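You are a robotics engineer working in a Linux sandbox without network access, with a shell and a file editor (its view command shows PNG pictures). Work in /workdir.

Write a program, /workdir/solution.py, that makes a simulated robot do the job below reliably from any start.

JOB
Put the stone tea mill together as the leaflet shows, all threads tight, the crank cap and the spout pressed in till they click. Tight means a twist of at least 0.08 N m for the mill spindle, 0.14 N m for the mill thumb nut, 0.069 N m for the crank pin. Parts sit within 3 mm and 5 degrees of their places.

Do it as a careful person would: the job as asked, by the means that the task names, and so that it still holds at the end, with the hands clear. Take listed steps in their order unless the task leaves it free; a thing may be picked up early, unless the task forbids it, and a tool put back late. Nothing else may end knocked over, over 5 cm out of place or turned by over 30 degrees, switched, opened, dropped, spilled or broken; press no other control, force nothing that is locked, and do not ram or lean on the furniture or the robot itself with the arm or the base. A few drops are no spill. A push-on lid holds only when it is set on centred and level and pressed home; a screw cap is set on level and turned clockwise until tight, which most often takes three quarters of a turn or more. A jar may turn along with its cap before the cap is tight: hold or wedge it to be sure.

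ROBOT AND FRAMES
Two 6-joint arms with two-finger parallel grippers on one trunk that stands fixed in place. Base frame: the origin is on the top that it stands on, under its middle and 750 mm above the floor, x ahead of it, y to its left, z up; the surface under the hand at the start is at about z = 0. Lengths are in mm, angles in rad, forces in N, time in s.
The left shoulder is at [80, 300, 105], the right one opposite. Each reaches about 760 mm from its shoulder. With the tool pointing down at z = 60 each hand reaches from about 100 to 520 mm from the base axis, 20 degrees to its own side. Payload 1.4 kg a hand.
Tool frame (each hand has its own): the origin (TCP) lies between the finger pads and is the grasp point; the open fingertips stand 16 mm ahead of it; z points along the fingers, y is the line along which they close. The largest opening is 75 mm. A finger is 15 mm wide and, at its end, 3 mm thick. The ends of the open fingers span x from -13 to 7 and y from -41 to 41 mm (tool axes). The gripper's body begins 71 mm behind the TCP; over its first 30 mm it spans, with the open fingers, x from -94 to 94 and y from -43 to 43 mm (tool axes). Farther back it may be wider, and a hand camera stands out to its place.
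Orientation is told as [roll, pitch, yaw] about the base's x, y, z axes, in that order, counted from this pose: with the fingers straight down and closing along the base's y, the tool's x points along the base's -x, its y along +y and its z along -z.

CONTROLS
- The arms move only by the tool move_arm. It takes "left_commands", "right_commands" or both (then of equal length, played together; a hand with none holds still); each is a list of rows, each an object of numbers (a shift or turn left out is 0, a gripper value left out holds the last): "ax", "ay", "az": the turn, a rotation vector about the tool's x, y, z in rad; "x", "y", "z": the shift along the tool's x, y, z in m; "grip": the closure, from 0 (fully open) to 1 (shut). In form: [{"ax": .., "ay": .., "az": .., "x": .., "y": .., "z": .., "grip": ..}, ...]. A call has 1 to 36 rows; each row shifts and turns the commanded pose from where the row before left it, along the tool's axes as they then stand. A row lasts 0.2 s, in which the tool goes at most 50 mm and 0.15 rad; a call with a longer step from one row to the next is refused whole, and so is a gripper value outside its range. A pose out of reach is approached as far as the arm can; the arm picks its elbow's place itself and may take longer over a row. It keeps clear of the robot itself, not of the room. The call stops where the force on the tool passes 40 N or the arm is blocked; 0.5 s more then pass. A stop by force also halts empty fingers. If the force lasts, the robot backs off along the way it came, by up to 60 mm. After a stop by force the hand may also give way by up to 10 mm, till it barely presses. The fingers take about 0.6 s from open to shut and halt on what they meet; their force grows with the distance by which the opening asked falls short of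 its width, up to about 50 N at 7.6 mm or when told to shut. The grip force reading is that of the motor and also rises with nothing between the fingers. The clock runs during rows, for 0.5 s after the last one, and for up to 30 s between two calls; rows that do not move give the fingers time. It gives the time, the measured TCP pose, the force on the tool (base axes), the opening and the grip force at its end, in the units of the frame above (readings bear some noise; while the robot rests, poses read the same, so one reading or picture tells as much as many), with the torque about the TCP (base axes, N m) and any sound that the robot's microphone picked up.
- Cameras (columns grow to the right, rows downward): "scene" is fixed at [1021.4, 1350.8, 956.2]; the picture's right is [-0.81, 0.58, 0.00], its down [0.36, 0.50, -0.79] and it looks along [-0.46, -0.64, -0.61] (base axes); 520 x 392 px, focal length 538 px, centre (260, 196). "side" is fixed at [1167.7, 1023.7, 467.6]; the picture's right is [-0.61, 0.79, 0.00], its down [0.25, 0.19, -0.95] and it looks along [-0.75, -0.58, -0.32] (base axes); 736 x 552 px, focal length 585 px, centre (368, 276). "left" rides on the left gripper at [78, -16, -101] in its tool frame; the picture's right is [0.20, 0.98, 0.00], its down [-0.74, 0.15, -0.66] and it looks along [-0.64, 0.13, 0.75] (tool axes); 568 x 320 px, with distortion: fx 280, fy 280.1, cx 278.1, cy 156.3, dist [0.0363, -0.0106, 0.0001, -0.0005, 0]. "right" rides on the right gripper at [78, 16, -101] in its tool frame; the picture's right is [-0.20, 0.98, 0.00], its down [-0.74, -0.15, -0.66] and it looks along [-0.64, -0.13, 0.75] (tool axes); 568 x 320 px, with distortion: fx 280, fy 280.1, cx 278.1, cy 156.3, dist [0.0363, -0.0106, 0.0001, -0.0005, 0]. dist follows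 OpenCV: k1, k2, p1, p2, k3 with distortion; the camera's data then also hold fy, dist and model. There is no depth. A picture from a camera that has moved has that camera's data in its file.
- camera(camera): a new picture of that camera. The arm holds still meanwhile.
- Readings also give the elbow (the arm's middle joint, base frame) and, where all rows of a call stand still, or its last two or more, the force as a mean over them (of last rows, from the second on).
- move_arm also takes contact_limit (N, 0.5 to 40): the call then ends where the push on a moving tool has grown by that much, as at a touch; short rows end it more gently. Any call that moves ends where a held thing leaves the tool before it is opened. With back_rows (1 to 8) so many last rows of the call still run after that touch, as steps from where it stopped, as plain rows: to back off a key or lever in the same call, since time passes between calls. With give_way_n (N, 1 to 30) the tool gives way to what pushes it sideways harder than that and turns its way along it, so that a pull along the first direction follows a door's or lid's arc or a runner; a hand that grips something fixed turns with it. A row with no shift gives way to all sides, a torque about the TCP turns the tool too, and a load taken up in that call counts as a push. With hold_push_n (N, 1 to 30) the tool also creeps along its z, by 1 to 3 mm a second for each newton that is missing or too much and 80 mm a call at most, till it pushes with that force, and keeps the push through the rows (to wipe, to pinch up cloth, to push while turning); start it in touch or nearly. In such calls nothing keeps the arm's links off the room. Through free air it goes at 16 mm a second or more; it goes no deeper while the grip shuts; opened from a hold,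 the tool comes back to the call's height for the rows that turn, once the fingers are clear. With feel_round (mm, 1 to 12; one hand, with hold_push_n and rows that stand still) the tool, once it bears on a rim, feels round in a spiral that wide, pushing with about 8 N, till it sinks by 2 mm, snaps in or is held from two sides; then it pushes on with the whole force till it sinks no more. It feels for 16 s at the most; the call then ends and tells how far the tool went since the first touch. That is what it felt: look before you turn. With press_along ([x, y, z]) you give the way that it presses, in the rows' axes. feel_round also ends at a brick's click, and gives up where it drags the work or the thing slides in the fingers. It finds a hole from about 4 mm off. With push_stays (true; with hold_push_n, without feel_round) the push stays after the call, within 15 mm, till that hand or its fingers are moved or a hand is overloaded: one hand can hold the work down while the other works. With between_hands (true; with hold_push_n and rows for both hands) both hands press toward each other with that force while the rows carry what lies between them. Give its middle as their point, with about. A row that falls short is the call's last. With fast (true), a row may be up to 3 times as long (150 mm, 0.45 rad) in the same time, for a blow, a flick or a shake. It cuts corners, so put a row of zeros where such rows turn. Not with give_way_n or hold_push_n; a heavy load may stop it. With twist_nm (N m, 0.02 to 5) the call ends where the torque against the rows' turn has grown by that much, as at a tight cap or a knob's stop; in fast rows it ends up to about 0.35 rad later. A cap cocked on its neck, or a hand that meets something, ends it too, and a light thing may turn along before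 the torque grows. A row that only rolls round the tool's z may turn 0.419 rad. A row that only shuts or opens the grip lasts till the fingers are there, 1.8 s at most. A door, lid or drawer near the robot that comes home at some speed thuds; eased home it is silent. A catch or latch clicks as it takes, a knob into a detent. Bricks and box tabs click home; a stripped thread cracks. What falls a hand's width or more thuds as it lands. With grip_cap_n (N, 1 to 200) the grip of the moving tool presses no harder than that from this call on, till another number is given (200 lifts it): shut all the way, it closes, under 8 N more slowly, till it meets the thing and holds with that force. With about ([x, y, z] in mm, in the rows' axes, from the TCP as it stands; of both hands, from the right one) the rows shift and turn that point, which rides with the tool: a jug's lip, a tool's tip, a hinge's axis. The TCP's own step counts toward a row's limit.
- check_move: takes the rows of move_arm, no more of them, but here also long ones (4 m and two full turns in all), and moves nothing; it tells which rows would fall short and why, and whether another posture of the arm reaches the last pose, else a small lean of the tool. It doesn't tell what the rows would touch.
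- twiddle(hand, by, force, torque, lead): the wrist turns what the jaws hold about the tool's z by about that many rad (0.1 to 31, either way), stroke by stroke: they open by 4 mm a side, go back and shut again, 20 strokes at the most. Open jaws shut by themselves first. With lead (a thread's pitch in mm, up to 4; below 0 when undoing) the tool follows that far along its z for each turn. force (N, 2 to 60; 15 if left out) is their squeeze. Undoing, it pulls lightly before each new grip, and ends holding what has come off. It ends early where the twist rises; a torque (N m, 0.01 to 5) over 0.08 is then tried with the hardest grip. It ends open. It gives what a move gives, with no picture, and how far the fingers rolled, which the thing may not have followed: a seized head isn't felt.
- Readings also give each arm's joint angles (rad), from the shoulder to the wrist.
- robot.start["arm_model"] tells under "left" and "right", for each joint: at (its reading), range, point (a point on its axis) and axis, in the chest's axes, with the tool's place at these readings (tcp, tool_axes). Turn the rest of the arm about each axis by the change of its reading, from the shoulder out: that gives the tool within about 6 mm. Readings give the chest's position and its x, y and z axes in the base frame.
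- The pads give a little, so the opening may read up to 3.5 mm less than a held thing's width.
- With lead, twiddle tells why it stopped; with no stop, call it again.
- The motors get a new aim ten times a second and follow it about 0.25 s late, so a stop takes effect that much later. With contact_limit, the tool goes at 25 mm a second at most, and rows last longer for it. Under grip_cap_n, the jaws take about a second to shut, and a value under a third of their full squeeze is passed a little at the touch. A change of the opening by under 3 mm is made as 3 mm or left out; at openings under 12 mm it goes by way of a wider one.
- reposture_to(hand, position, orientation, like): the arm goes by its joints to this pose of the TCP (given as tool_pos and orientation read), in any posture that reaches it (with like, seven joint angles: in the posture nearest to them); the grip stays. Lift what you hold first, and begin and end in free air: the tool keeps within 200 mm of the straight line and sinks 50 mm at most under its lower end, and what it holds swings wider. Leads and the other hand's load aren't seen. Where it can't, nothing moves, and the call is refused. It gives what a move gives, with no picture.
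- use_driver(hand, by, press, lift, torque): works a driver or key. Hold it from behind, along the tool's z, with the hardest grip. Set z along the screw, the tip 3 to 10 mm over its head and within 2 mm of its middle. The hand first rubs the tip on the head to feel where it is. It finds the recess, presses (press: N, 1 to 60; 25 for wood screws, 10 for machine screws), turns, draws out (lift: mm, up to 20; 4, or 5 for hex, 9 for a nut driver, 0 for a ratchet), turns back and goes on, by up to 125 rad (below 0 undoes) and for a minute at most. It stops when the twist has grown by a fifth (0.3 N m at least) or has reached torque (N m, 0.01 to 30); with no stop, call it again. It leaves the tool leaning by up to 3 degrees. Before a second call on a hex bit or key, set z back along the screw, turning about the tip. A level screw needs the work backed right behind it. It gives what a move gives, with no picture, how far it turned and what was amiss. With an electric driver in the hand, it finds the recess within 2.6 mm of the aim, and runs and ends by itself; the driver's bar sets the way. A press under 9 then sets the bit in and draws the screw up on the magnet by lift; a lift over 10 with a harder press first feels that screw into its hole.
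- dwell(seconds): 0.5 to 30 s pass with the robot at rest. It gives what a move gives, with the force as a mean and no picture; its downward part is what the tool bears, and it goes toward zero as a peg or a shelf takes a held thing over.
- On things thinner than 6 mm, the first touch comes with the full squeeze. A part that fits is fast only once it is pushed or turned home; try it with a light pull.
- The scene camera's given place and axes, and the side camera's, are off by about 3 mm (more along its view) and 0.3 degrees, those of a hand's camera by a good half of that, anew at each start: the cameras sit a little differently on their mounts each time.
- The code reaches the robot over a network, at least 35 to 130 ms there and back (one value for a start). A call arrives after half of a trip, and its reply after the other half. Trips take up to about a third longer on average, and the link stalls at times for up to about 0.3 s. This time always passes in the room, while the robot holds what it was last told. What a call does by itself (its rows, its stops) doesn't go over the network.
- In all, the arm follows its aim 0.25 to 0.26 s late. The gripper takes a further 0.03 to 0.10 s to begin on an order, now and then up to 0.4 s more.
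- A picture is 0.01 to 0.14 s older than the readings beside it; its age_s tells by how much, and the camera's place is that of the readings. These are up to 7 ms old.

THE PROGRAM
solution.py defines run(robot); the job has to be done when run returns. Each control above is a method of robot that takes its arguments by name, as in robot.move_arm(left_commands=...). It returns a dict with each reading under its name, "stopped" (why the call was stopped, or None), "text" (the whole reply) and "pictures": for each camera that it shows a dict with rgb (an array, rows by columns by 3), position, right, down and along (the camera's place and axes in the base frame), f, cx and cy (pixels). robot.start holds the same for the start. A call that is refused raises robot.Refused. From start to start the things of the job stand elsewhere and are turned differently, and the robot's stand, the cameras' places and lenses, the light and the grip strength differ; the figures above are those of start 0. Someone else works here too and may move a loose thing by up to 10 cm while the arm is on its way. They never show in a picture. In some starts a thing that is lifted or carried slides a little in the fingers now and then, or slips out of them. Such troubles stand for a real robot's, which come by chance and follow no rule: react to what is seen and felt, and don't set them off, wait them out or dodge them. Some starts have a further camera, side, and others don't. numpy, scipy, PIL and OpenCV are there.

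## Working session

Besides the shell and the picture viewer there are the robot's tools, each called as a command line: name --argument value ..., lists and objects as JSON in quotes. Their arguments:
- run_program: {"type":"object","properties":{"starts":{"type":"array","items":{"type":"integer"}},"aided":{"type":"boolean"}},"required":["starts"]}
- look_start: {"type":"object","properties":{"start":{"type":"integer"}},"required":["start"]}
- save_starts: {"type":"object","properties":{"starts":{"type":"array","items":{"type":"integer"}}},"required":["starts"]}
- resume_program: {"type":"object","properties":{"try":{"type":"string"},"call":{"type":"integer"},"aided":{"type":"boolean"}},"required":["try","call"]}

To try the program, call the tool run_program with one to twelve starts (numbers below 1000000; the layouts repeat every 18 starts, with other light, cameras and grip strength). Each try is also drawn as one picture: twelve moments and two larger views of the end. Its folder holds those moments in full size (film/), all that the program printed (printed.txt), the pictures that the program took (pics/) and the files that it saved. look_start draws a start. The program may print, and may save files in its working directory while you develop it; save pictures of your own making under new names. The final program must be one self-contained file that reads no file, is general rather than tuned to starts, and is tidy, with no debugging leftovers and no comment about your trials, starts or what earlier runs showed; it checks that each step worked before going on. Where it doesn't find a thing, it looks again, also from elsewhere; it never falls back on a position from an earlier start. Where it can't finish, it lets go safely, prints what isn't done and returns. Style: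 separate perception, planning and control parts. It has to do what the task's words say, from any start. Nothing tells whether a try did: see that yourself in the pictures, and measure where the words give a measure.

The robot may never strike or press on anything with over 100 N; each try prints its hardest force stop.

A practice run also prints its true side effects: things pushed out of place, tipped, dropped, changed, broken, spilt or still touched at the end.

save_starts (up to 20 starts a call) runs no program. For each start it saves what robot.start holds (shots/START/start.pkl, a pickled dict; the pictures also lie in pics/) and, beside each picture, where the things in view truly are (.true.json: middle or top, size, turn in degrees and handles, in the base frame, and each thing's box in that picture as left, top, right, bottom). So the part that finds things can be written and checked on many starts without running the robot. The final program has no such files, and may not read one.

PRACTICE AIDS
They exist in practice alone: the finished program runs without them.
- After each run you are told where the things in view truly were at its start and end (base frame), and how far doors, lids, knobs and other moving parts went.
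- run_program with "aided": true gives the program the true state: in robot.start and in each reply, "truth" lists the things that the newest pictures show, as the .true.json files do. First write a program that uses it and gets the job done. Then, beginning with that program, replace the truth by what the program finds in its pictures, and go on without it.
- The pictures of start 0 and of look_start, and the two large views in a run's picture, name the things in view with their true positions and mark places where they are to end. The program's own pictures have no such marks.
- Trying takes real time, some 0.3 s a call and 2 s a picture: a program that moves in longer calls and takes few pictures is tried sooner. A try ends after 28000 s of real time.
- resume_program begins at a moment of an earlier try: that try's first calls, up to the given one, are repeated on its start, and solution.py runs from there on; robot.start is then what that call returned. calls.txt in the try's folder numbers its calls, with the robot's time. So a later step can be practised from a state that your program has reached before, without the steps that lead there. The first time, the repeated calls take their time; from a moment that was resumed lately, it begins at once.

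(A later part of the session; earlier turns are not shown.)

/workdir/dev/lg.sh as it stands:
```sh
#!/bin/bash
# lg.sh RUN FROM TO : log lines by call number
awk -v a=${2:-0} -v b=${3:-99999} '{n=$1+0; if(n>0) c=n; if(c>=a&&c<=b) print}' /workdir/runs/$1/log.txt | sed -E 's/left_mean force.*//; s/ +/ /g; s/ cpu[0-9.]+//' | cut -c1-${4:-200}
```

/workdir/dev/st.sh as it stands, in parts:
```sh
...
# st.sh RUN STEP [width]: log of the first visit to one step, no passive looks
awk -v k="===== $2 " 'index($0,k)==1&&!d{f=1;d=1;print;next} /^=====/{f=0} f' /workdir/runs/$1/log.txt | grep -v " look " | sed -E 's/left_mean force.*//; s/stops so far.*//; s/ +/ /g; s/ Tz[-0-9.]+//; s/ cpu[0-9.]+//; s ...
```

```bash
cd /workdir && dev/lg.sh 015_start53 700 800 190 | grep -v " look \|CHECK"; cat dev/dv.py; cat dev/sheet.py
```

```text
 700 1122.5 r reach_for.travel n21 p(126,-84,90) lag(-0.0,0.6,5.9) F(1,0,0) Tz-0.03 g47.1/0 
 701 need spout=0.98 guesses 0 moved (0.3,-0.2,0.1) 0.2deg
 702 1124.0 r reach_for.go n3 p(117,-73,44) lag(0.2,1.3,7.4) F(1,-1,0) Tz0.00 g47.1/0 
 703 need spout=0.92 guesses 0 moved (0.2,-0.3,0.1) 0.1deg
 704 1125.4 r reach_for.go n2 p(114,-68,23) lag(1.1,1.6,6.4) F(0,-0,0) Tz0.02 g47.1/0 
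 705 1126.2 r reach_for.go n1 p(112,-66,18) lag(0.6,1.3,6.4) F(1,-1,2) Tz-0.02 g47.1/0 
 706 1128.0 r pick.close n1 p(112,-65,18) lag(0.6,2.1,6.3) F(1,-1,2) Tz0.00 g21.3/31 
 707 1129.6 r pick.lift n5 p(112,-67,31) lag(0.4,-0.0,2.8) F(-1,-2,-2) Tz0.00 g21.3/31 
 708 1130.6 r lift.go n2 p(112,-65,57) lag(0.2,-0.3,2.0) F(0,0,-1) Tz-0.02 g21.3/30 
 709 need spout=0.89 guesses 0 moved (0.1,0.2,0.4) 0.9deg
 711 1133.6 r set_on.travel n17 p(182,-120,114) lag(-112.6,46.4,8.0) F(1,2,-0) Tz0.00 g0.0/40 stopped in row 8 (right hand): the held thing left the tool; the commanded pose is now the measu
TROUBLE bamboo spout | the right arm stopped in row 8 (right hand): the held thing left the tool; the commanded pose is now the measu | call 711 in bring.set_on.travel
SAVED t711 call 711 t 1133.6
 712 1134.8 r recover n3 p(182,-120,114) lag(0.1,0.0,0.2) F(-1,1,-1) Tz-0.02 g0.0/40 
 713 1135.8 r let_go.open n1 p(182,-120,114) lag(0.0,0.1,0.2) F(0,1,-1) Tz0.02 g35.9/0 
 714 1137.2 r let_go.go n4 p(187,-136,159) lag(-0.4,0.2,-2.7) F(-0,-0,-2) Tz-0.05 g35.9/0 
 716 1141.7 r look_out.travel n11 p(345,-168,326) lag(-0.9,0.8,-1.3) F(1,2,2) Tz0.01 g75.0/0 
 717 scan base!0.93(296,-62) board!0.95(244,104) spout- cup!0.95(200,454) leaflet?0.47(-187,241) cup!0.92(208,696)
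 719 1152.3 r look_out.travel n25 p(101,12,297) lag(1.3,0.1,-0.6) F(0,-0,-0) Tz0.04 g75.0/0 
 720 scan base!0.93(295,-62) board!0.95(244,104) spout!0.82(133,-62) cup!0.95(200,454) leaflet?0.47(-187,241) cup!0.92(208,695)
 plan swing 0 deg
 plan transfer right cost 3.2 stop False
 722 1163.0 r reach_for.travel n18 p(149,-106,84) lag(-0.1,-0.1,1.3) F(0,-0,0) Tz0.00 g46.0/0 
 723 need spout=0.96 guesses 0 moved (-0.1,0.0,0.2) 0.3deg
 fingers fingers=0.34
 724 1164.6 r reach_for.go n3 p(144,-89,44) lag(0.6,-0.2,2.2) F(0,-1,-1) Tz0.05 g46.0/0 
 725 need spout=0.91 guesses 0 moved (-0.3,-0.0,0.3) 0.1deg
 726 1165.8 r reach_for.go n2 p(140,-80,25) lag(0.3,0.4,1.9) F(0,0,1) Tz0.02 g46.0/0 
 727 1166.6 r reach_for.go n1 p(140,-78,20) lag(-0.2,0.2,2.1) F(1,-4,5) Tz0.12 g46.2/0 
 728 1168.4 r pick.close n1 p(141,-77,19) lag(0.6,0.9,1.4) F(1,2,1) Tz-0.04 g21.3/30 
 729 1170.0 r pick.lift n5 p(139,-79,32) lag(-0.9,-0.8,-1.7) F(-1,1,-1) Tz-0.04 g21.3/30 
 730 1171.0 r lift.go n2 p(139,-77,59) lag(-1.8,-0.6,-1.7) F(0,-1,-0) Tz-0.01 g21.3/30 
 731 need spout=0.88 guesses 0 moved (0.2,-0.3,0.3) 1.0deg
 733 1174.0 r set_on.travel n18 p(199,-145,116) lag(-96.5,17.1,8.2) F(-0,0,0) Tz0.00 g0.0/12 stopped in row 8 (right hand): the held thing left the tool; the commanded pose is now the measur
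TROUBLE bamboo spout | the right arm stopped in row 8 (right hand): the held thing left the tool; the commanded pose is now the measu | call 733 in bring.set_on.travel
SAVED t733 call 733 t 1174.0
 734 1175.2 r recover n3 p(199,-145,116) lag(-0.3,0.4,0.2) F(0,0,-0) Tz-0.01 g0.0/40 
 735 1176.2 r let_go.open n1 p(199,-144,116) lag(-0.4,0.5,0.2) F(0,1,-0) Tz0.03 g35.9/0 
 736 1177.6 r let_go.go n4 p(199,-167,158) lag(-1.0,0.1,-2.3) F(-0,1,-2) Tz-0.05 g35.9/0 
 738 1182.5 r look_out.travel n14 p(213,-50,349) lag(0.9,-0.8,-1.6) F(-1,-1,-3) Tz-0.02 g75.0/0 
 739 scan base!0.93(295,-62) board!0.95(244,104) spout- cup!0.95(200,454) leaflet?0.47(-187,241) cup!0.92(208,695)
 741 1191.0 r park.travel n16 p(334,-395,329) lag(1.2,2.2,-1.1) F(0,1,1) Tz0.02 g75.0/0 
 743 1195.4 l look_out.travel n18 p(110,-2,391) lag(3.1,-0.4,1.0) F(-1,1,-1) Tz0.01 g74.7/0 
 744 scan base!0.93(295,-62) board!0.95(244,104) spout- cup!0.95(199,454) leaflet?0.47(-187,241) cup!0.92(207,695)
 746 1203.7 l look_out.travel n15 p(313,151,346) lag(0.8,-0.7,1.8) F(1,0,2) Tz0.00 g74.7/0 
 747 scan base!0.93(295,-62) board!0.95(244,104) spout- cup!0.95(200,454) leaflet?0.47(-187,241) cup!0.92(208,695)
 749 1211.9 l look_out.travel n17 p(89,32,265) lag(2.9,-1.6,1.1) F(-0,-0,1) Tz0.01 g74.7/0 
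 750 scan base!0.93(295,-62) board!0.95(245,104) spout?0.62(643,-542) cup!0.95(200,454) leaflet?0.47(-187,241) cup!0.92(208,695)
 752 1218.2 l park.travel n18 p(334,397,327) lag(2.0,-1.9,-2.9) F(0,-1,-1) Tz0.05 g74.7/0 
 753 scan base!0.93(295,-62) board!0.95(244,104) spout?0.76(151,-81) cup!0.95(200,454) leaflet- cup!0.92(208,695)
 755 1228.5 l look_out.travel n30 p(247,28,338) lag(1.2,-0.0,1.3) F(1,1,-0) Tz-0.02 g74.7/0 
 756 scan base!0.93(295,-62) board!0.95(245,104) spout- cup!0.95(200,454) leaflet- cup!0.92(208,695)
 759 1242.8 l look_out.travel n41 p(370,352,326) lag(0.9,-1.1,-1.0) F(-0,-1,-1) Tz0.01 g74.7/0 
 760 scan base!0.93(295,-62) board!0.95(245,104) spout- cup!0.95(200,454) leaflet- cup!0.92(208,695)
 762 1250.8 l park.travel n18 p(334,398,330) lag(1.4,-0.7,-0.3) F(1,-1,1) Tz0.00 g74.7/0 
 764 1255.6 r look_out.travel n19 p(369,-307,366) lag(-0.5,1.0,-1.1) F(-0,1,-3) Tz0.03 g75.0/0 
 765 scan base!0.93(295,-62) board!0.95(245,104) spout- cup!0.95(200,454) leaflet- cup!0.92(208,695)
 767 1262.8 r look_out.travel n12 p(244,-555,327) lag(2.0,1.3,-0.6) F(0,1,-1) Tz0.03 g75.0/0 
 768 scan base!0.93(295,-62) board!0.95(245,104) spout- cup!0.95(200,454) leaflet- cup!0.92(208,695)
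 770 1268.8 r look_out.travel n9 p(345,-431,327) lag(-0.7,0.2,-0.2) F(1,-1,1) Tz0.00 g75.0/0 
 771 scan base!0.93(295,-62) board!0.95(245,104) spout- cup!0.95(200,454) leaflet- cup!0.92(208,695)
 773 1277.1 r park.travel n19 p(332,-399,328) lag(-0.3,0.6,-1.7) F(-0,-1,-0) Tz0.01 g75.0/0 
 775 1282.3 l look_out.travel n22 p(244,554,326) lag(2.6,-2.1,-1.3) F(-1,-2,-2) Tz-0.04 g74.7/0 
 776 scan base!0.93(295,-62) board!0.95(245,104) spout- cup!0.95(200,454) leaflet- cup!0.92(208,695)
 778 1289.0 l look_out.travel n12 p(385,318,375) lag(1.3,2.2,-0.8) F(1,1,2) Tz0.04 g74.7/0 
 779 scan base!0.93(295,-62) board!0.95(245,104) spout- cup!0.95(200,455) leaflet- cup!0.92(208,695)
 781 1297.9 l look_out.travel n21 p(-21,34,338) lag(2.3,-2.2,0.9) F(1,0,-1) Tz-0.02 g74.7/0 
 782 scan base!0.93(295,-62) board!0.95(245,104) spout- cup!0.95(200,455) leaflet- cup!0.92(208,695)
 784 1306.5 l park.travel n21 p(333,396,327) lag(1.0,-3.0,-3.3) F(-0,-2,-0) Tz0.03 g74.7/0 
 786 1310.3 r look_out.travel n15 p(263,-59,327) lag(2.5,-1.5,-0.7) F(1,-0,0) Tz0.00 g75.0/0 
 787 scan base!0.93(295,-62) board!0.95(245,104) spout- cup!0.95(200,455) leaflet- cup!0.92(208,695)
 789 1318.4 r look_out.travel n12 p(84,38,473) lag(0.9,-0.7,-1.8) F(0,-1,0) Tz-0.02 g75.0/0 
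 790 scan base!0.93(296,-62) board!0.95(245,104) spout- cup!0.95(200,455) leaflet!0.95(95,1762) cup!0.92(209,695)
 792 1326.6 r look_out.travel n17 p(371,-190,338) lag(-0.0,0.7,0.3) F(1,1,1) Tz0.01 g75.0/0 
 793 scan base!0.93(296,-62) board!0.95(245,104) spout- cup!0.95(201,455) leaflet!0.95(95,1762) cup!0.92(209,695)
TROUBLE bamboo spout | the bamboo spout isn't to be found | call 793 in 
SAVED t793 call 793 t 1326.6
 794 1331.9 r recover n3 p(371,-190,337) lag(0.1,0.6,0.1) F(1,0,1) Tz0.04 g75.0/0 
 796 1338.4 r look_out.travel n17 p(100,12,297) lag(1.5,-0.4,-1.0) F(0,-0,-1) Tz0.03 g75.0/0 
 797 scan base!0.93(296,-62) board!0.95(245,104) spout- cup!0.95(201,455) leaflet!0.95(95,1762) cup!0.92(209,695)
 799 1346.5 r park.travel n17 p(333,-397,329) lag(0.7,1.4,-0.7) F(0,1,2) Tz-0.02 g75.0/0 
"""dev helpers around lib"""
import sys,pickle,glob,json,time,re,os
from lib import *
np.set_printoptions(precision=2,suppress=True,linewidth=170)
def nat(s): return [int(t) if t.isdigit() else t for t in re.split(r'(\d+)',s)]
HEIGHT={'mill base':110,'peg board':20,'mill spindle':59.3,'brass sleeve':40,'runner stone':46,'mill thumb nut':17,'crank pin':65,'crank grip':44,'crank cap':16,'copper hopper':50,'hopper lid':33,'powder bowl':34,'powder sieve':18,'bamboo spout':18,'paper cup':146,'other paper cup':146,'leaflet':265}
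def true_pose(t):
    T=upright(*t['centre'],np.radians(t['yaw']))@shift(z=-HEIGHT[t['name']]/2)
    return T@shift({'mill base':-40,'runner stone':22.5}.get(t['name'],0))
def shot_truth(k):
    T={}
    for f in glob.glob(f'/workdir/shots/{k}/pics/*.true.json'):
        for t in json.load(open(f))['things']:
            if t['name']=='paper cup' and 'paper cup' in T and T['paper cup']['centre']!=t['centre']: T['other paper cup']=t
            else: T[t['name']]=t
    if 'leaflet' not in T and k in LEAF: T['leaflet']=dict(name='leaflet',centre=[*LEAF[k][:2],133],yaw=LEAF[k][2])
    return T
LEAF={0:(-59,641,89),3:(-22,643,89),4:(-96,640,90),5:(-107,679,89),6:(-106,712,89),7:(704,-436,-91),9:(-96,640,90),14:(42,628,94)}
def seed(scene,truth,sig=1.0,noise=0,rng=None):
    for n,t in truth.items():
        if n in SHAPES and n not in PEGS:
            T=true_pose(t); T[2,3]=0
            if noise: T[:2,3]+=rng.normal(0,noise,2)
            scene[n].put(None,T,spread(max(sig,noise),.3,.002,.015 if n in('mill base','peg board','runner stone','bamboo spout','leaflet') else 0)); scene[n].trust=2
    for n,p in PEGS.items(): scene[n].put(scene['peg board'],shift(*p),spread(.4,.1,.005,0))
def overlay(scene,view,things=None,scale=2,label='',gamma=.8,crop=None):
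    things=[t for t in scene.things.values() if t.known] if things is None else things
    im=cv2.resize((255*(view.rgb[:,:,::-1]/255.)**gamma).astype(np.uint8),None,fx=scale,fy=scale,interpolation=cv2.INTER_CUBIC)
    for t,e in scene.edges(view,things).items():
        if len(e)==0: continue
        m,c=e.measure(view,.45)
        for u,ok in zip(e.pixels,(c>0)&(np.abs(m)<.9)):
            cv2.circle(im,tuple(np.round(((u+.5)*scale-.5)*16).astype(int).tolist()),13,(0,255,0) if ok else (0,0,255),-1,cv2.LINE_AA,4)
    if crop: im=im[int(crop[1]*scale):int(crop[3]*scale),int(crop[0]*scale):int(crop[2]*scale)].copy()
    cv2.putText(im,label,(4,16),0,.5,(0,255,255),1); return im
def tile(ims,cols):
    h=max(i.shape[0] for i in ims);w=max(i.shape[1] for i in ims)
    ims=[cv2.copyMakeBorder(i,0,h-i.shape[0],0,w-i.shape[1],0) for i in ims]
    while len(ims)%cols: ims.append(np.zeros_like(ims[0]))
    return np.vstack([np.hstack(ims[i:i+cols]) for i in range(0,len(ims),cols)])
class Fake:
    def __init__(s,k): s.start=pickle.load(open(f'/workdir/shots/{k}/start.pkl','rb'))
    def camera(s,camera): return {'pictures':{camera:s.pic}}
def short(sh): return ' '.join('%s=%.2f'%(t.name.split()[-1],v) for t,v in sh.items())
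def dpose(A,B):
    D=inverse(A)@B; return np.r_[D[:3,3],turn_vector(D[:3,:3])/DEG]
def reshape(t):
    n=Thing(Filter(),t.name,SHAPES.get(t.name.rstrip(' 0123456789'),t.shape)); t.shape,t.corners,t.middle,t.size=n.shape,n.corners,n.middle,n.size
def upgrade(sc):
    for n in SHAPES:
        if n not in sc.things:
            sc.things[n]=Thing(sc.estimate,n,SHAPES[n])
            if n=='crank': sc[n].put(sc['runner stone'],np.eye(4),np.zeros(6))
    for t in sc.things.values(): reshape(t)
def dump(run,n):
    sc,cam,hand,rgb,focal,centre,lens=pickle.load(open(f'/workdir/runs/{run}/d/{n:04d}.pkl','rb'))
    return sc,View(dict(rgb=rgb,f=focal[0],fy=focal[1],cx=centre[0]+.5,cy=centre[1]+.5,dist=lens),cam,hand)
def replay(s):
    """survey of run 013: job, truth and a generator of views"""
    st,rec,truth=pickle.load(open(f'/workdir/runs/013_start{s}/survey.pkl','rb'))
    r=Fake(s%18); r.start=st; job=Assembly(r)
    def views():
        for side,rep,p in rec:
            if side=='scene':
                cam=Frame(job.scene.estimate); cam.put(None,picture_pose(p),spread(3,5,.005,.005)); yield side,View(p,cam)
            else:
                a=job.arms[side=='right']; a.reply=rep; r.pic=p; yield side,a.view()
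    return job,truth,views()
SURVEYS=(18,19,21,22,23,24,25,26,27,30,31,32)
import sys,pickle,cv2,numpy as np,glob,os,re
def nat(s): return [int(t) if t.isdigit() else t for t in re.split(r'(\d+)',s)]
def sheet(files,out,cols=3,scale=1.0):
    ims=[]
    for f in files:
        if f.endswith('.pkl'): im=np.ascontiguousarray(pickle.load(open(f,'rb'))['pic']['rgb'][:,:,::-1])
        else: im=cv2.imread(f)
        im=cv2.resize(im,None,fx=scale,fy=scale,interpolation=cv2.INTER_CUBIC if scale>=1 else cv2.INTER_AREA)
        cv2.putText(im,os.path.basename(f)[:-4],(4,16),0,.5,(0,255,255),1)
        ims.append(im)
    h=max(i.shape[0] for i in ims);w=max(i.shape[1] for i in ims)
    ims=[cv2.copyMakeBorder(i,0,h-i.shape[0],0,w-i.shape[1],0) for i in ims]
    while len(ims)%cols: ims.append(np.zeros_like(ims[0]))
    cv2.imwrite(out,np.vstack([np.hstack(ims[i:i+cols]) for i in range(0,len(ims),cols)]))
if __name__=='__main__':
    sheet(sorted(sys.argv[4:],key=nat),sys.argv[1],int(sys.argv[2]),float(sys.argv[3]))
```

```bash
cd /workdir && for x in 56:78:100 56:752:775 57:176:190 59:158:178 59:226:242 49:578:600; do IFS=: read s a b <<< $x; echo "=== $s"; dev/lg.sh 015_start$s $a $b 150 | grep -v " look \|CHECK\|SAVED" | sed -E 's/ lag\([^)]*\)//; s/ Tz[-0-9.]+//' | head -22; done
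```

```text
=== 56
 78 227.0 r pick.close n1 p(259,117,44) F(-1,-1,-1) g12.9/50 
 79 228.6 r pick.lift n5 p(258,116,53) F(2,4,-1) g12.9/50 
 80 229.6 r lift.go n2 p(257,117,70) F(0,-1,0) g12.9/50 
 81 need spindle=0.92 guesses 0 moved (0.4,0.3,-0.1) 0.1deg
 83 232.5 r set_on.travel n16 p(270,12,171) F(1,1,0) g0.0/38 stopped in row 8 (right hand): the held thing left the tool; 
TROUBLE mill spindle | the right arm stopped in row 8 (right hand): the held thing left the tool; the commanded pose is now the measu | call 83 in bri
 84 233.8 r recover n3 p(270,12,171) F(-0,-0,-0) g0.0/39 
 85 234.8 r let_go.open n1 p(270,12,171) F(0,0,-1) g28.1/0 
 86 236.2 r let_go.go n4 p(259,-7,214) F(-0,1,-2) g28.1/0 
 88 241.3 r look_out.travel n15 p(252,-72,312) F(-2,-0,-2) g74.9/0 
 89 scan base!0.91(250,-89) board!0.94(189,89) spindle- stone!0.98(165,-346) hopper!0.80(351,-340) lid!0.91(346,-461) bowl!0.88(14,140) sieve!1.08(176
 91 248.0 r park.travel n14 p(334,-396,330) F(-1,0,-2) g74.9/0 
 93 251.6 l look_out.travel n13 p(259,142,284) F(-1,0,-1) g74.9/0 
 94 scan base!0.91(250,-89) board!0.94(189,89) spindle- stone!0.98(165,-346) hopper!0.80(351,-340) lid!0.91(346,-461) bowl!0.88(14,140) sieve!1.08(176
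 96 258.7 l look_out.travel n13 p(82,33,264) F(1,0,0) g74.9/0 
 97 scan base!0.91(251,-89) board!0.94(190,89) spindle- stone!0.98(165,-346) hopper!0.80(351,-340) lid!0.91(346,-461) bowl!0.88(14,140) sieve!1.08(176
 99 267.7 l look_out.travel n20 p(350,295,340) F(2,-1,-0) g74.9/0 
 100 scan base!0.91(251,-89) board!0.94(190,89) spindle?0.43(339,230) stone!0.98(165,-346) hopper!0.80(351,-340) lid!0.91(346,-461) bowl!0.88(14,140) 
=== 56
 752 1315.5 r reach_for.go n3 p(20,125,56) F(0,1,0) g74.9/0 
 753 need bowl=0.90 guesses 0 moved (-0.0,0.1,0.0) 0.0deg
 754 1316.6 r reach_for.go n1 p(21,131,36) F(1,-2,-0) g74.9/0 
 755 1317.5 r reach_for.go n1 p(17,138,34) F(-0,-4,-1) g74.9/0 
 756 1318.9 r pick.close n1 p(17,139,34) F(2,3,3) g57.0/29 
 757 1320.5 r pick.lift n5 p(15,137,44) F(-0,-3,-2) g56.6/29 
 758 1323.2 r lift.go n2 p(17,141,79) F(0,-1,0) g6.1/0 stopped in row 2 (right hand): the held thing left the tool; the co
TROUBLE powder bowl | the right arm stopped in row 2 (right hand): the held thing left the tool; the commanded pose is now the measu | call 758 in bri
 759 1324.4 r recover n3 p(16,140,79) F(0,0,-0) g0.0/9 
 760 1325.6 r let_go.open n1 p(16,140,79) F(-1,1,0) g71.4/0 
 761 1327.1 r let_go.go n4 p(26,123,121) F(-1,-1,-1) g71.4/0 
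 763 1334.4 r look_out.travel n22 p(113,9,328) F(-0,-1,-2) g74.5/0 
 764 scan base!0.91(251,-89) board!0.94(190,87) bowl- sieve!1.08(176,252) spout!0.96(53,-120) cup!1.03(147,406) leaflet!1.02(573,-82) cup!0.88(156,645
 766 1341.1 r look_out.travel n8 p(24,-8,445) F(-2,-1,-3) g74.5/0 
 767 scan base!0.91(251,-89) board!0.94(190,87) bowl!0.97(14,140) sieve!1.08(176,252) spout!0.96(53,-120) cup!1.03(147,406) leaflet!1.02(573,-82) cup!
 plan swing 0 deg
 plan transfer right cost 0.5 stop False
 769 1350.6 r reach_for.travel n24 p(44,123,101) F(0,-1,0) g74.5/0 
 770 need bowl=0.94 guesses 0 moved (-0.4,-0.0,0.1) 0.0deg
 771 1352.1 r reach_for.go n3 p(26,131,58) F(0,-0,1) g74.5/0 
 772 need bowl=0.90 guesses 0 moved (-0.2,0.2,-0.0) 0.0deg
 773 1353.3 r reach_for.go n2 p(19,137,37) F(0,1,2) g74.5/0 
=== 57
 176 342.8 l settle.slide n1 p(410,719,50) F(2,0,4) g66.7/0 
 177 343.6 l settle.slide n1 p(410,719,50) F(2,1,3) g66.7/0 
 178 345.1 l pick.close n1 p(409,719,49) F(1,1,1) g42.2/58 
 179 347.8 l pick.lift n10 p(418,731,87) F(-1,-2,-2) g9.6/0 stopped in row 10 (left hand): the held thing left the tool; t
TROUBLE runner stone | the left arm stopped in row 10 (left hand): the held thing left the tool; the commanded pose is now the measur | call 179 in br
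 180 349.0 l recover n3 p(418,731,86) F(-0,0,1) g0.0/41 
 181 350.2 l let_go.open n1 p(418,731,87) F(-0,0,0) g56.2/0 
 182 351.6 l let_go.go n4 p(410,702,124) F(2,2,0) g56.2/0 
 184 358.1 l look_out.travel n17 p(303,507,400) F(1,0,-1) g74.9/0 
 185 scan base!0.83(274,450) board!1.00(339,267) stone!0.79(409,720) hopper!0.82(127,650) lid!0.83(162,807) bowl!0.88(467,150) sieve!0.96(313,117) spo
 plan transfer left cost 0.6 stop False
 187 365.6 l reach_for.travel n20 p(384,696,113) F(-5,-6,-2) g67.0/0 
 188 need stone=0.82 guesses 0 moved (-0.2,-0.2,0.0) 0.1deg
 189 367.1 l reach_for.go n3 p(398,708,76) F(0,0,1) g67.0/0 
 190 need stone=0.78 guesses 1 moved (0.2,0.1,-0.0) 0.1deg
=== 59
 158 291.3 l settle.slide n1 p(362,808,50) F(-0,1,2) g66.4/0 
 159 292.1 l settle.slide n1 p(364,808,50) F(3,5,2) g66.4/0 
 160 293.6 l pick.close n1 p(363,808,50) F(-2,-2,-1) g43.5/58 
 161 296.5 l pick.lift n11 p(363,806,66) F(-0,1,-6) g43.5/59 
 162 297.5 l lift.go n2 p(363,809,91) F(-3,-5,-8) g43.5/58 
 163 need stone=0.82 guesses 0 moved (0.2,0.7,0.4) 0.2deg
 165 299.6 l set_on.travel n17 p(368,819,282) F(-1,-1,-1) g0.0/39 stopped in row 6 (left hand): the held thing left the t
TROUBLE runner stone | the left arm stopped in row 6 (left hand): the held thing left the tool; the commanded pose is now the measure | call 165 in br
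 166 300.9 l recover n3 p(367,819,282) F(-0,0,0) g0.0/40 
 167 302.1 l let_go.open n1 p(368,819,281) F(0,-0,-0) g56.8/0 
 168 303.6 l let_go.go n4 p(350,781,303) F(3,3,3) g56.8/0 
 170 308.6 l look_out.travel n14 p(287,493,312) F(1,1,1) g74.8/0 
 171 scan base!0.93(283,526) board!1.03(337,353) stone!0.92(374,815) hopper!0.74(101,698) lid!0.87(191,827) bowl!1.02(402,237) sieve!0.97(315,200) spo
 plan transfer left cost 0.9 stop False
 173 314.5 l reach_for.travel n14 p(369,757,96) F(-1,-2,-1) g66.8/0 
 174 need stone=0.83 guesses 0 moved (0.1,-0.4,-0.2) 0.3deg
 175 316.0 l reach_for.go n3 p(373,791,67) F(-4,-4,-0) g66.8/0 
 176 need stone=0.75 guesses 1 moved (0.0,0.2,-0.0) 0.1deg
 177 317.6 l reach_for.go n2 p(373,809,53) F(2,2,1) g66.8/0 
 178 318.4 l reach_for.go n1 p(374,810,51) F(0,0,0) g66.8/0 
=== 59
 226 need nut=0.90 guesses 0 moved (-0.2,-0.1,0.0) 0.1deg
 227 384.7 l reach_for.go n1 p(398,320,34) F(1,-0,2) g50.3/0 
 228 385.5 l reach_for.go n1 p(400,319,28) F(-1,-0,1) g50.3/0 
 229 387.3 l pick.close n1 p(401,318,28) F(2,-0,2) g25.1/34 
 230 389.0 l pick.lift n5 p(398,318,37) F(0,-0,-1) g25.1/34 
 231 390.3 l lift.go n2 p(402,319,61) F(2,-0,1) g9.0/0 stopped in row 2 (left hand): the held thing left the tool; the comman
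TROUBLE mill thumb nut | the left arm stopped in row 2 (left hand): the held thing left the tool; the commanded pose is now the measure | call 231 in 
 232 391.5 l recover n3 p(402,319,61) F(1,1,0) g0.0/44 
 233 392.8 l let_go.open n1 p(402,319,61) F(-0,-1,0) g40.0/0 
 234 394.2 l let_go.go n4 p(380,319,103) F(0,-2,-0) g40.0/0 
 236 400.4 l look_out.travel n20 p(389,343,305) F(-1,0,-2) g75.0/0 
 237 scan base!0.93(282,526) board!1.03(337,352) hopper!0.74(100,697) lid!0.87(191,826) bowl!1.02(402,237) sieve!0.97(315,199) spout!0.81(468,544) cup
 plan transfer left cost 1.1 stop False
 239 405.4 l reach_for.travel n17 p(375,300,94) F(1,0,0) g51.2/0 
 240 need nut=0.80 guesses 1 moved (0.7,-1.7,-0.4) 0.5deg
 241 407.2 l reach_for.go n3 p(392,307,50) F(2,-1,1) g51.2/0 
 242 need nut=0.88 guesses 0 moved (-0.4,-0.3,0.5) 0.5deg
=== 49
 578 974.5 r reach_for.go n1 p(374,-459,33) F(-1,1,0) g42.7/0 
 579 976.5 r pick.close n1 p(374,-459,32) F(-0,-0,-0) g19.0/22 
 580 978.2 r pick.lift n5 p(373,-458,44) F(-0,0,-2) g19.0/21 
 581 979.2 r lift.go n2 p(374,-459,72) F(0,1,-1) g19.0/22 
 582 need lid=0.85 guesses 0 moved (-0.1,-0.3,-0.2) 0.2deg
 584 982.4 r set_on.travel n22 p(414,-293,171) F(1,-1,0) g0.0/9 stopped in row 9 (right hand): the held thing left the
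TROUBLE hopper lid | the right arm stopped in row 9 (right hand): the held thing left the tool; the commanded pose is now the measu | call 584 in brin
 585 983.6 r recover n3 p(414,-293,171) F(0,-0,-1) g0.0/10 
 586 984.7 r let_go.open n1 p(414,-294,171) F(0,0,0) g34.1/0 
 587 986.1 r let_go.go n4 p(392,-294,212) F(0,1,-0) g34.1/0 
 589 991.5 r look_out.travel n16 p(319,-118,325) F(-1,-0,-3) g74.6/0 
 590 scan base!0.79(258,-106) board!1.00(197,62) lid- bowl!0.80(22,134) sieve!0.86(190,213) spout!0.74(104,-181) cup!0.85(154,398) leaflet!0.78(203,77
 592 997.0 r look_out.travel n9 p(333,-258,294) F(0,2,-1) g74.6/0 
 593 scan base!0.79(258,-106) board!1.00(197,62) lid!0.94(425,-373) bowl!0.80(22,134) sieve!0.86(190,213) spout!0.74(104,-181) cup!0.85(154,398) leafl
 plan transfer right cost 0.3 stop False
 595 1002.0 r reach_for.travel n16 p(392,-364,101) F(0,-0,1) g43.7/0 
 596 need lid=0.87 guesses 0 moved (-0.9,0.1,0.1) 0.0deg
 597 1003.5 r reach_for.go n3 p(407,-369,57) F(-1,-1,1) g43.7/0 
 598 need lid=0.88 guesses 0 moved (-0.3,-0.7,-0.0) 0.0deg
 599 1004.6 r reach_for.go n1 p(416,-372,40) F(-0,1,0) g43.7/0 
 600 1005.4 r reach_for.go n1 p(419,-372,34) F(2,-0,1) g43.7/0 
```

```bash
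cd /workdir && python3 dev/sheet.py tmp/a.png 3 0.5 runs/015_start53/v/{0709,0720,0731,0739,0744,0750,0756,0797,1026}.jpg
```

```text
(no output)
```

View /workdir/tmp/a.png

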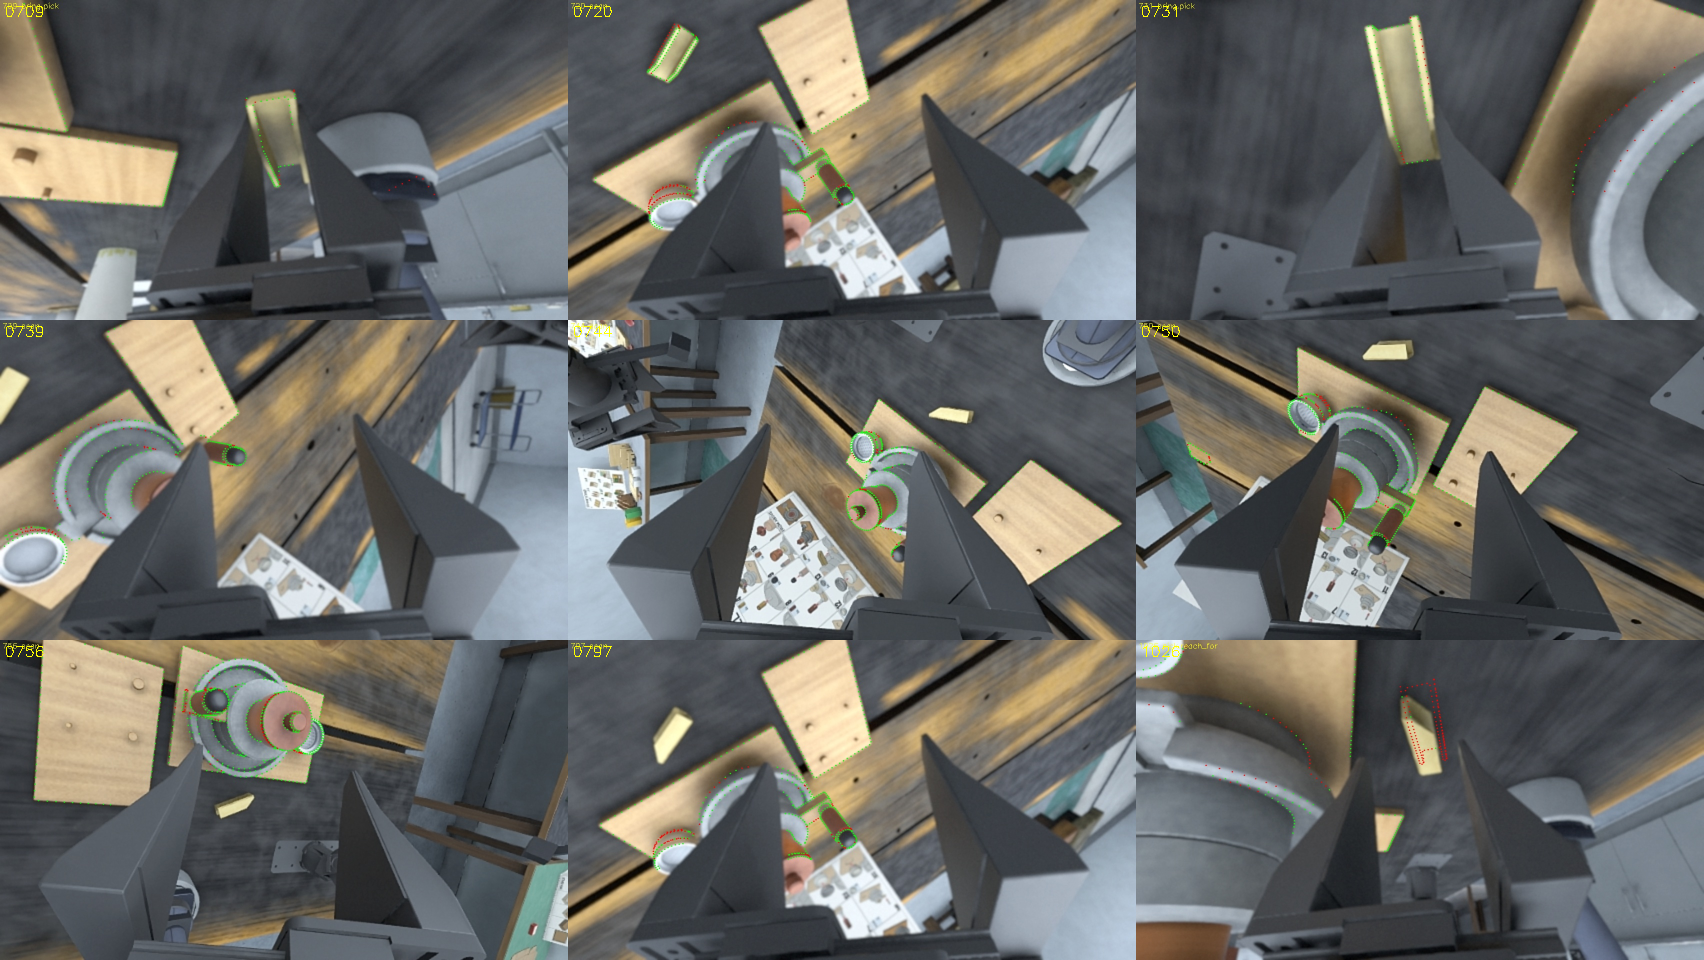

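```bash
cd /workdir && dev/lg.sh 015_start56 100 175 130 | grep -v " look \|CHECK\|SAVED" | sed -E 's/ lag\([^)]*\)//; s/ Tz[-0-9.]+//; s/scan base.*(spindle[^ ]*).*/scan \1/' | head -60; grep -h "left the tool" runs/014_start*/log.txt | grep TROUBLE | cut -c1-60,100-170
```

```text
 100 scan spindle?0.43(339,230)
 102 274.9 l park.travel n23 p(330,397,324) F(1,0,-2) g74.9/0 
 103 scan spindle?
 105 282.1 l look_out.travel n15 p(179,36,373) F(-0,1,-3) g74.9/0 
 106 scan base!0.91(251,-89) board!0.94(190,89) stone!0.98(165,-346) hopper!0.80(351,-340) lid!0.91(346,-461) bowl!0.88(15,140) si
 plan transfer right cost 0.3 stop False
 108 288.2 l park.travel n15 p(334,396,329) F(0,-0,-0) g74.9/0 
 110 293.1 r reach_for.travel n20 p(260,52,116) F(0,1,0) g37.6/0 
 111 need spindle=0.75 guesses 1 moved (-0.1,-0.2,-0.0) 0.0deg
 112 294.8 r reach_for.go n3 p(268,63,68) F(-3,-3,-1) g37.6/0 
 113 need spindle=0.74 guesses 1 moved (0.1,-0.0,0.0) 0.0deg
 114 296.0 r reach_for.go n1 p(270,67,49) F(-0,-2,1) g37.6/0 
 115 296.8 r reach_for.go n1 p(270,69,45) F(1,1,2) g37.6/0 
 116 297.9 r pick.close n1 p(271,68,45) F(-1,-1,-0) g12.9/50 
 117 299.5 r pick.lift n5 p(271,67,55) F(-1,-2,-0) g12.9/50 
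 118 300.5 r lift.go n2 p(270,68,71) F(-1,-1,-1) g12.9/50 
 119 need spindle=0.60 guesses 32 moved (0.7,-0.4,-0.0) 0.5deg
 121 306.2 r set_on.travel n12 p(250,-93,162) F(2,1,0) g12.9/50 rel(-0.7,0.6,28.1)(-0.5,0.0) 
 122 need spindle=0.92 guesses 0 moved (0.1,0.2,-0.1) 0.0deg
 122 need base=0.89 guesses 0 moved (-0.0,-0.0,0.0) 0.0deg
 123 307.5 r line_up.go n1 p(249,-95,152) F(1,1,-0) g12.9/50 rel(1.6,-0.4,17.3)(-0.0,0.5) 
 124 308.4 r settle.slide n1 p(249,-94,151) F(1,1,1) g12.9/50 rel(0.4,-0.3,17.1)(0.0,0.3) 
 125 need spindle=0.80 guesses 0 moved (0.0,0.0,-0.1) 0.1deg
 126 309.7 r line_up.go n1 p(249,-94,148) F(1,0,-1) g12.9/50 rel(0.6,0.2,13.6)(0.2,0.1) 
 127 311.1 r lower.slide n4 p(249,-94,141) F(1,0,3) g12.9/50 rel(-0.5,-0.0,6.6)(0.5,0.0) 
 128 311.9 r lower.slide n1 p(249,-94,141) F(0,0,7) g12.9/50 rel(-0.8,0.2,6.3)(1.0,-0.4) 
 129 312.9 r let_go.open n1 p(249,-94,134) F(-1,-0,-0) g28.1/0 
 130 314.4 r let_go.go n4 p(245,-107,179) F(-0,-0,-1) g28.1/0 
 131 need spindle=0.78 guesses 1 moved (0.3,-0.1,0.0) 0.3deg
 plan strokes right(10,-42,138)
 133 318.5 r reach_for.travel n9 p(239,-101,209) F(1,1,1) g31.9/0 
 134 need spindle=0.72 guesses 1 moved (-0.2,0.0,-0.1) 0.0deg
 135 320.2 r reach_for.go n3 p(248,-94,169) F(0,1,1) g31.9/0 
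 136 need spindle=0.73 guesses 1 moved (0.0,-0.1,-0.1) 0.1deg
 137 321.7 r reach_for.go n2 p(247,-94,146) F(1,1,1) g31.9/0 
 138 322.6 r reach_for.go n1 p(249,-92,138) F(1,1,1) g31.9/0 
 139 323.4 r settle.slide n1 p(249,-92,138) F(0,1,-1) g31.9/0 
 140 324.2 r settle.slide n1 p(248,-93,139) F(0,-1,-0) g31.9/0 
 143 325.5 r screw.close n1 p(248,-92,139) F(0,0,-0) g12.9/50 
 144 329.1 r screw n13 p(248,-87,139) F(0,-1,-0) g12.9/50 
 146 330.7 r screw.open n1 p(249,-87,139) F(0,0,-0) g31.9/0 
 147 334.1 r screw n14 p(253,-94,143) F(-1,-2,-2) g31.9/0 
 148 335.0 r settle.slide n1 p(253,-91,140) F(2,0,1) g31.9/0 
 149 336.0 r screw.close n1 p(253,-92,140) F(0,-1,1) g12.9/50 
 150 342.4 r screw n24 p(248,-87,140) F(-2,-2,-3) g12.9/50 
 151 343.4 r screw.open n1 p(249,-88,140) F(-1,0,-0) g31.9/0 
 152 346.8 r screw n14 p(254,-94,141) F(0,0,0) g31.9/0 
 153 347.6 r settle.slide n1 p(253,-92,140) F(-0,-0,0) g31.9/0 
 154 348.7 r screw.close n1 p(253,-92,140) F(0,-1,1) g12.9/50 
 155 355.7 r screw n24 p(248,-88,140) F(1,2,3) g12.9/50 
 156 356.8 r screw.open n1 p(250,-88,140) F(-0,0,1) g31.9/0 
 157 360.2 r screw n14 p(255,-95,138) F(1,1,-0) g31.9/0 
 158 361.0 r settle.slide n1 p(254,-92,138) F(0,-1,-0) g31.9/0 
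 159 362.1 r screw.close n1 p(253,-92,138) F(1,-0,0) g12.9/50 
 160 369.1 r screw n24 p(248,-88,138) F(-0,1,-0) g12.9/50 
 161 370.1 r screw.open n1 p(248,-88,138) F(-1,-1,-1) g31.9/0 
 162 373.6 r screw n14 p(256,-96,140) F(-0,-1,-1) g31.9/0 
 163 374.4 r settle.slide n1 p(254,-91,139) F(-2,-2,-0) g31.9/0 
 164 375.4 r screw.close n1 p(253,-92,140) F(0,-1,-0) g12.9/50 
 165 381.3 r screw n24 p(249,-89,139) F(-1,0,0) g12.9/50 
```

```bash
cd /workdir && grep -H "left the tool" runs/014_start*/log.txt | grep -v TROUBLE | sed -E 's/ +/ /g; s/ lag\([^)]*\)//' | cut -c1-130; echo; dev/lg.sh 015_start50 676 800 170 | grep -v "CHECK\|SAVED" | sed -E 's/ Tz[-0-9.]+//; s/ g0.0.*//' | head -75
```

```text
 676 1055.7 l shove.go n2 p(389,600,16) lag(45.1,-11.5,-18.0) F(11,-4,-3)
 677 look shove.look cam(0.0,0.0,0.0) leaflet=0.04 
 677 need base=0.86 guesses 0 moved (-0.1,-0.3,0.0) 0.2deg
 678 1056.9 l shove.go n2 p(389,600,16) lag(52.9,-14.6,-22.6) F(10,-4,-2)
 679 look shove.look cam(0.0,0.0,0.0) leaflet=0.04 
 679 need base=0.90 guesses 0 moved (0.0,-0.5,0.0) 0.2deg
 680 1058.1 l shove.go n2 p(381,607,22) lag(55.0,-10.7,-21.3) F(11,-3,-2)
 681 look shove.look cam(0.0,0.0,0.0) leaflet=0.40 
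 681 need base=0.94 guesses 0 moved (-0.1,-0.1,0.0) 0.1deg
 682 1059.2 l shove.go n2 p(378,609,24) lag(61.3,-7.6,-18.3) F(7,-3,-1)
 683 look shove.look cam(0.0,0.0,0.0) leaflet=0.16 
 683 need base=0.96 guesses 0 moved (-0.1,-0.2,0.0) 0.1deg
 684 1060.4 l shove.go n2 p(374,611,24) lag(67.2,-3.5,-14.6) F(11,-3,1)
 685 look shove.look cam(0.0,0.0,0.0) leaflet=0.41 
 685 need base=0.90 guesses 0 moved (-0.4,-0.1,0.0) 0.0deg
 686 1061.6 l shove.go n2 p(374,611,24) lag(75.9,-0.3,-11.7) F(14,-4,2)
 687 look shove.look cam(0.0,0.0,0.0) leaflet=0.42 
 687 need base=0.73 guesses 1 moved (0.1,-0.0,0.0) 0.0deg
 688 1062.8 l shove.go n2 p(358,619,24) lag(69.8,10.8,-8.5) F(13,0,2)
 689 look shove.look cam(0.0,0.0,0.0) leaflet=0.44 
 689 need base=0.77 guesses 1 moved (0.2,2.5,0.0) 0.0deg
 690 1064.2 l shove.go n2 p(358,619,24) lag(78.5,15.1,-6.9) F(10,0,1)
 691 look shove.look cam(0.0,0.0,0.0) leaflet=0.38 
 691 need base=0.50 guesses 1 moved (-0.1,-0.3,0.0) 0.1deg
 692 1065.4 l shove.go n2 p(358,619,24) lag(87.5,19.4,-5.1) F(14,-1,4)
 693 look shove.look cam(0.0,0.0,0.0) leaflet=0.41 
 693 need base=0.53 guesses 1 moved (-0.1,-0.0,0.0) 0.0deg
 694 1066.6 l shove.go n2 p(357,618,23) lag(95.4,23.4,-4.7) F(17,2,5)
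 695 look shove.look cam(0.0,0.0,0.0) leaflet=0.41 
 695 need base=0.29 guesses 1 moved (0.0,0.0,0.0) 0.0deg
 DOUBT mill base
TROUBLE powder bowl | the mill base isn't where it was | call 695 in swing.shove.look
 696 1068.0 l recover n3 p(356,618,22) lag(95.0,23.1,-5.0) F(17,2,6)
 697 1070.0 l recover.relax n7 p(363,622,24) lag(6.8,4.3,1.6) F(-3,-1,-0)
 698 1071.1 l let_go.open n1 p(354,624,35) lag(-1.3,6.8,12.7) F(0,-1,4) g71.5/0 
 699 1072.5 l let_go.go n4 p(366,587,51) lag(-3.8,3.3,-4.3) F(-3,-1,-1) g71.8/0 
 701 1079.0 l look_out.travel n22 p(275,527,365) lag(1.3,2.5,-1.8) F(0,-1,-2) g74.9/0 
 702 scan base!0.74(280,469) board!0.98(351,261) bowl!0.92(523,179) sieve!1.06(368,139) spout!0.75(475,515) cup!1.06(403,-53) leaflet!1.02(47,627) cup!1.07(394,-296)
 plan swing 24 deg
 704 1091.1 l shove.travel n28 p(380,606,63) lag(1.0,3.6,3.9) F(3,1,1)
 705 look shove.look cam(0.1,-0.4,-0.6) leaflet=1.00 
 705 need base=1.00 guesses 0 moved (0.0,0.3,0.0) 0.1deg
 706 1092.2 l shove.go n2 p(368,621,39) lag(0.3,2.6,3.5) F(2,-0,-0)
 707 1093.4 l shove.go n3 p(369,623,18) lag(0.2,3.2,3.3) F(-0,0,1)
 708 1094.6 l shove.go n3 p(359,621,16) lag(6.4,3.8,0.5) F(3,1,2)
 709 1095.7 l shove.go n3 p(350,619,16) lag(13.5,4.1,-2.7) F(-1,-1,-0)
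 710 look shove.look cam(1.4,-0.9,0.3) leaflet=0.96 
 710 need base=0.91 guesses 0 moved (0.6,0.8,0.1) 0.1deg
 711 1096.9 l shove.go n2 p(352,618,16) lag(22.6,1.8,-6.3) F(5,-1,0)
 712 look shove.look cam(0.8,-0.3,0.1) leaflet=0.81 
 712 need base=0.90 guesses 0 moved (-0.2,-0.4,0.0) 0.1deg
 713 1098.0 l shove.go n2 p(351,617,16) lag(31.6,-0.2,-10.2) F(6,-2,-0)
 714 look shove.look cam(1.0,-0.3,0.1) leaflet=0.82 
 714 need base=0.85 guesses 0 moved (0.2,-0.1,0.1) 0.0deg
 715 1099.2 l shove.go n2 p(351,617,16) lag(40.6,-2.3,-14.0) F(8,-0,-1)
 716 look shove.look cam(0.7,-0.4,0.1) leaflet=0.76 
 716 need base=0.86 guesses 0 moved (-0.0,-0.4,0.1) 0.0deg
 717 1100.3 l shove.go n2 p(351,617,16) lag(49.2,-4.1,-18.5) F(10,-2,-2)
 718 look shove.look cam(0.0,0.0,0.0) leaflet=0.49 
 718 need base=0.90 guesses 0 moved (-0.3,-0.1,0.0) 0.2deg
 719 1101.5 l shove.go n2 p(350,617,17) lag(57.5,-5.7,-22.6) F(13,-2,-1)
 720 look shove.look cam(0.0,0.0,0.0) leaflet=0.22 
 720 need base=0.88 guesses 0 moved (-0.0,-0.2,0.0) 0.2deg
 721 1102.6 l shove.go n2 p(341,621,21) lag(57.9,-3.1,-22.4) F(12,1,-2)
 722 look shove.look cam(0.0,0.0,0.0) leaflet=0.38 
 722 need base=0.94 guesses 0 moved (-0.2,0.2,0.0) 0.1deg
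 723 1103.8 l shove.go n2 p(334,624,23) lag(61.5,0.9,-19.4) F(11,-3,1)
 724 look shove.look cam(0.0,0.0,0.0) leaflet=0.34 
 724 need base=0.90 guesses 0 moved (-0.2,0.8,-0.0) 0.0deg
 725 1105.0 l shove.go n2 p(326,628,26) lag(63.5,7.1,-14.1) F(10,-1,1)
 726 look shove.look cam(0.0,0.0,0.0) leaflet=0.36 
 726 need base=0.92 guesses 0 moved (0.1,0.8,0.0) 0.1deg
 727 1106.1 l shove.go n2 p(321,630,25) lag(68.0,13.4,-10.2) F(11,0,2)
 728 look shove.look cam(0.0,0.0,0.0) leaflet=0.32 
 728 need base=0.86 guesses 0 moved (-0.2,0.2,0.0) 0.0deg
```

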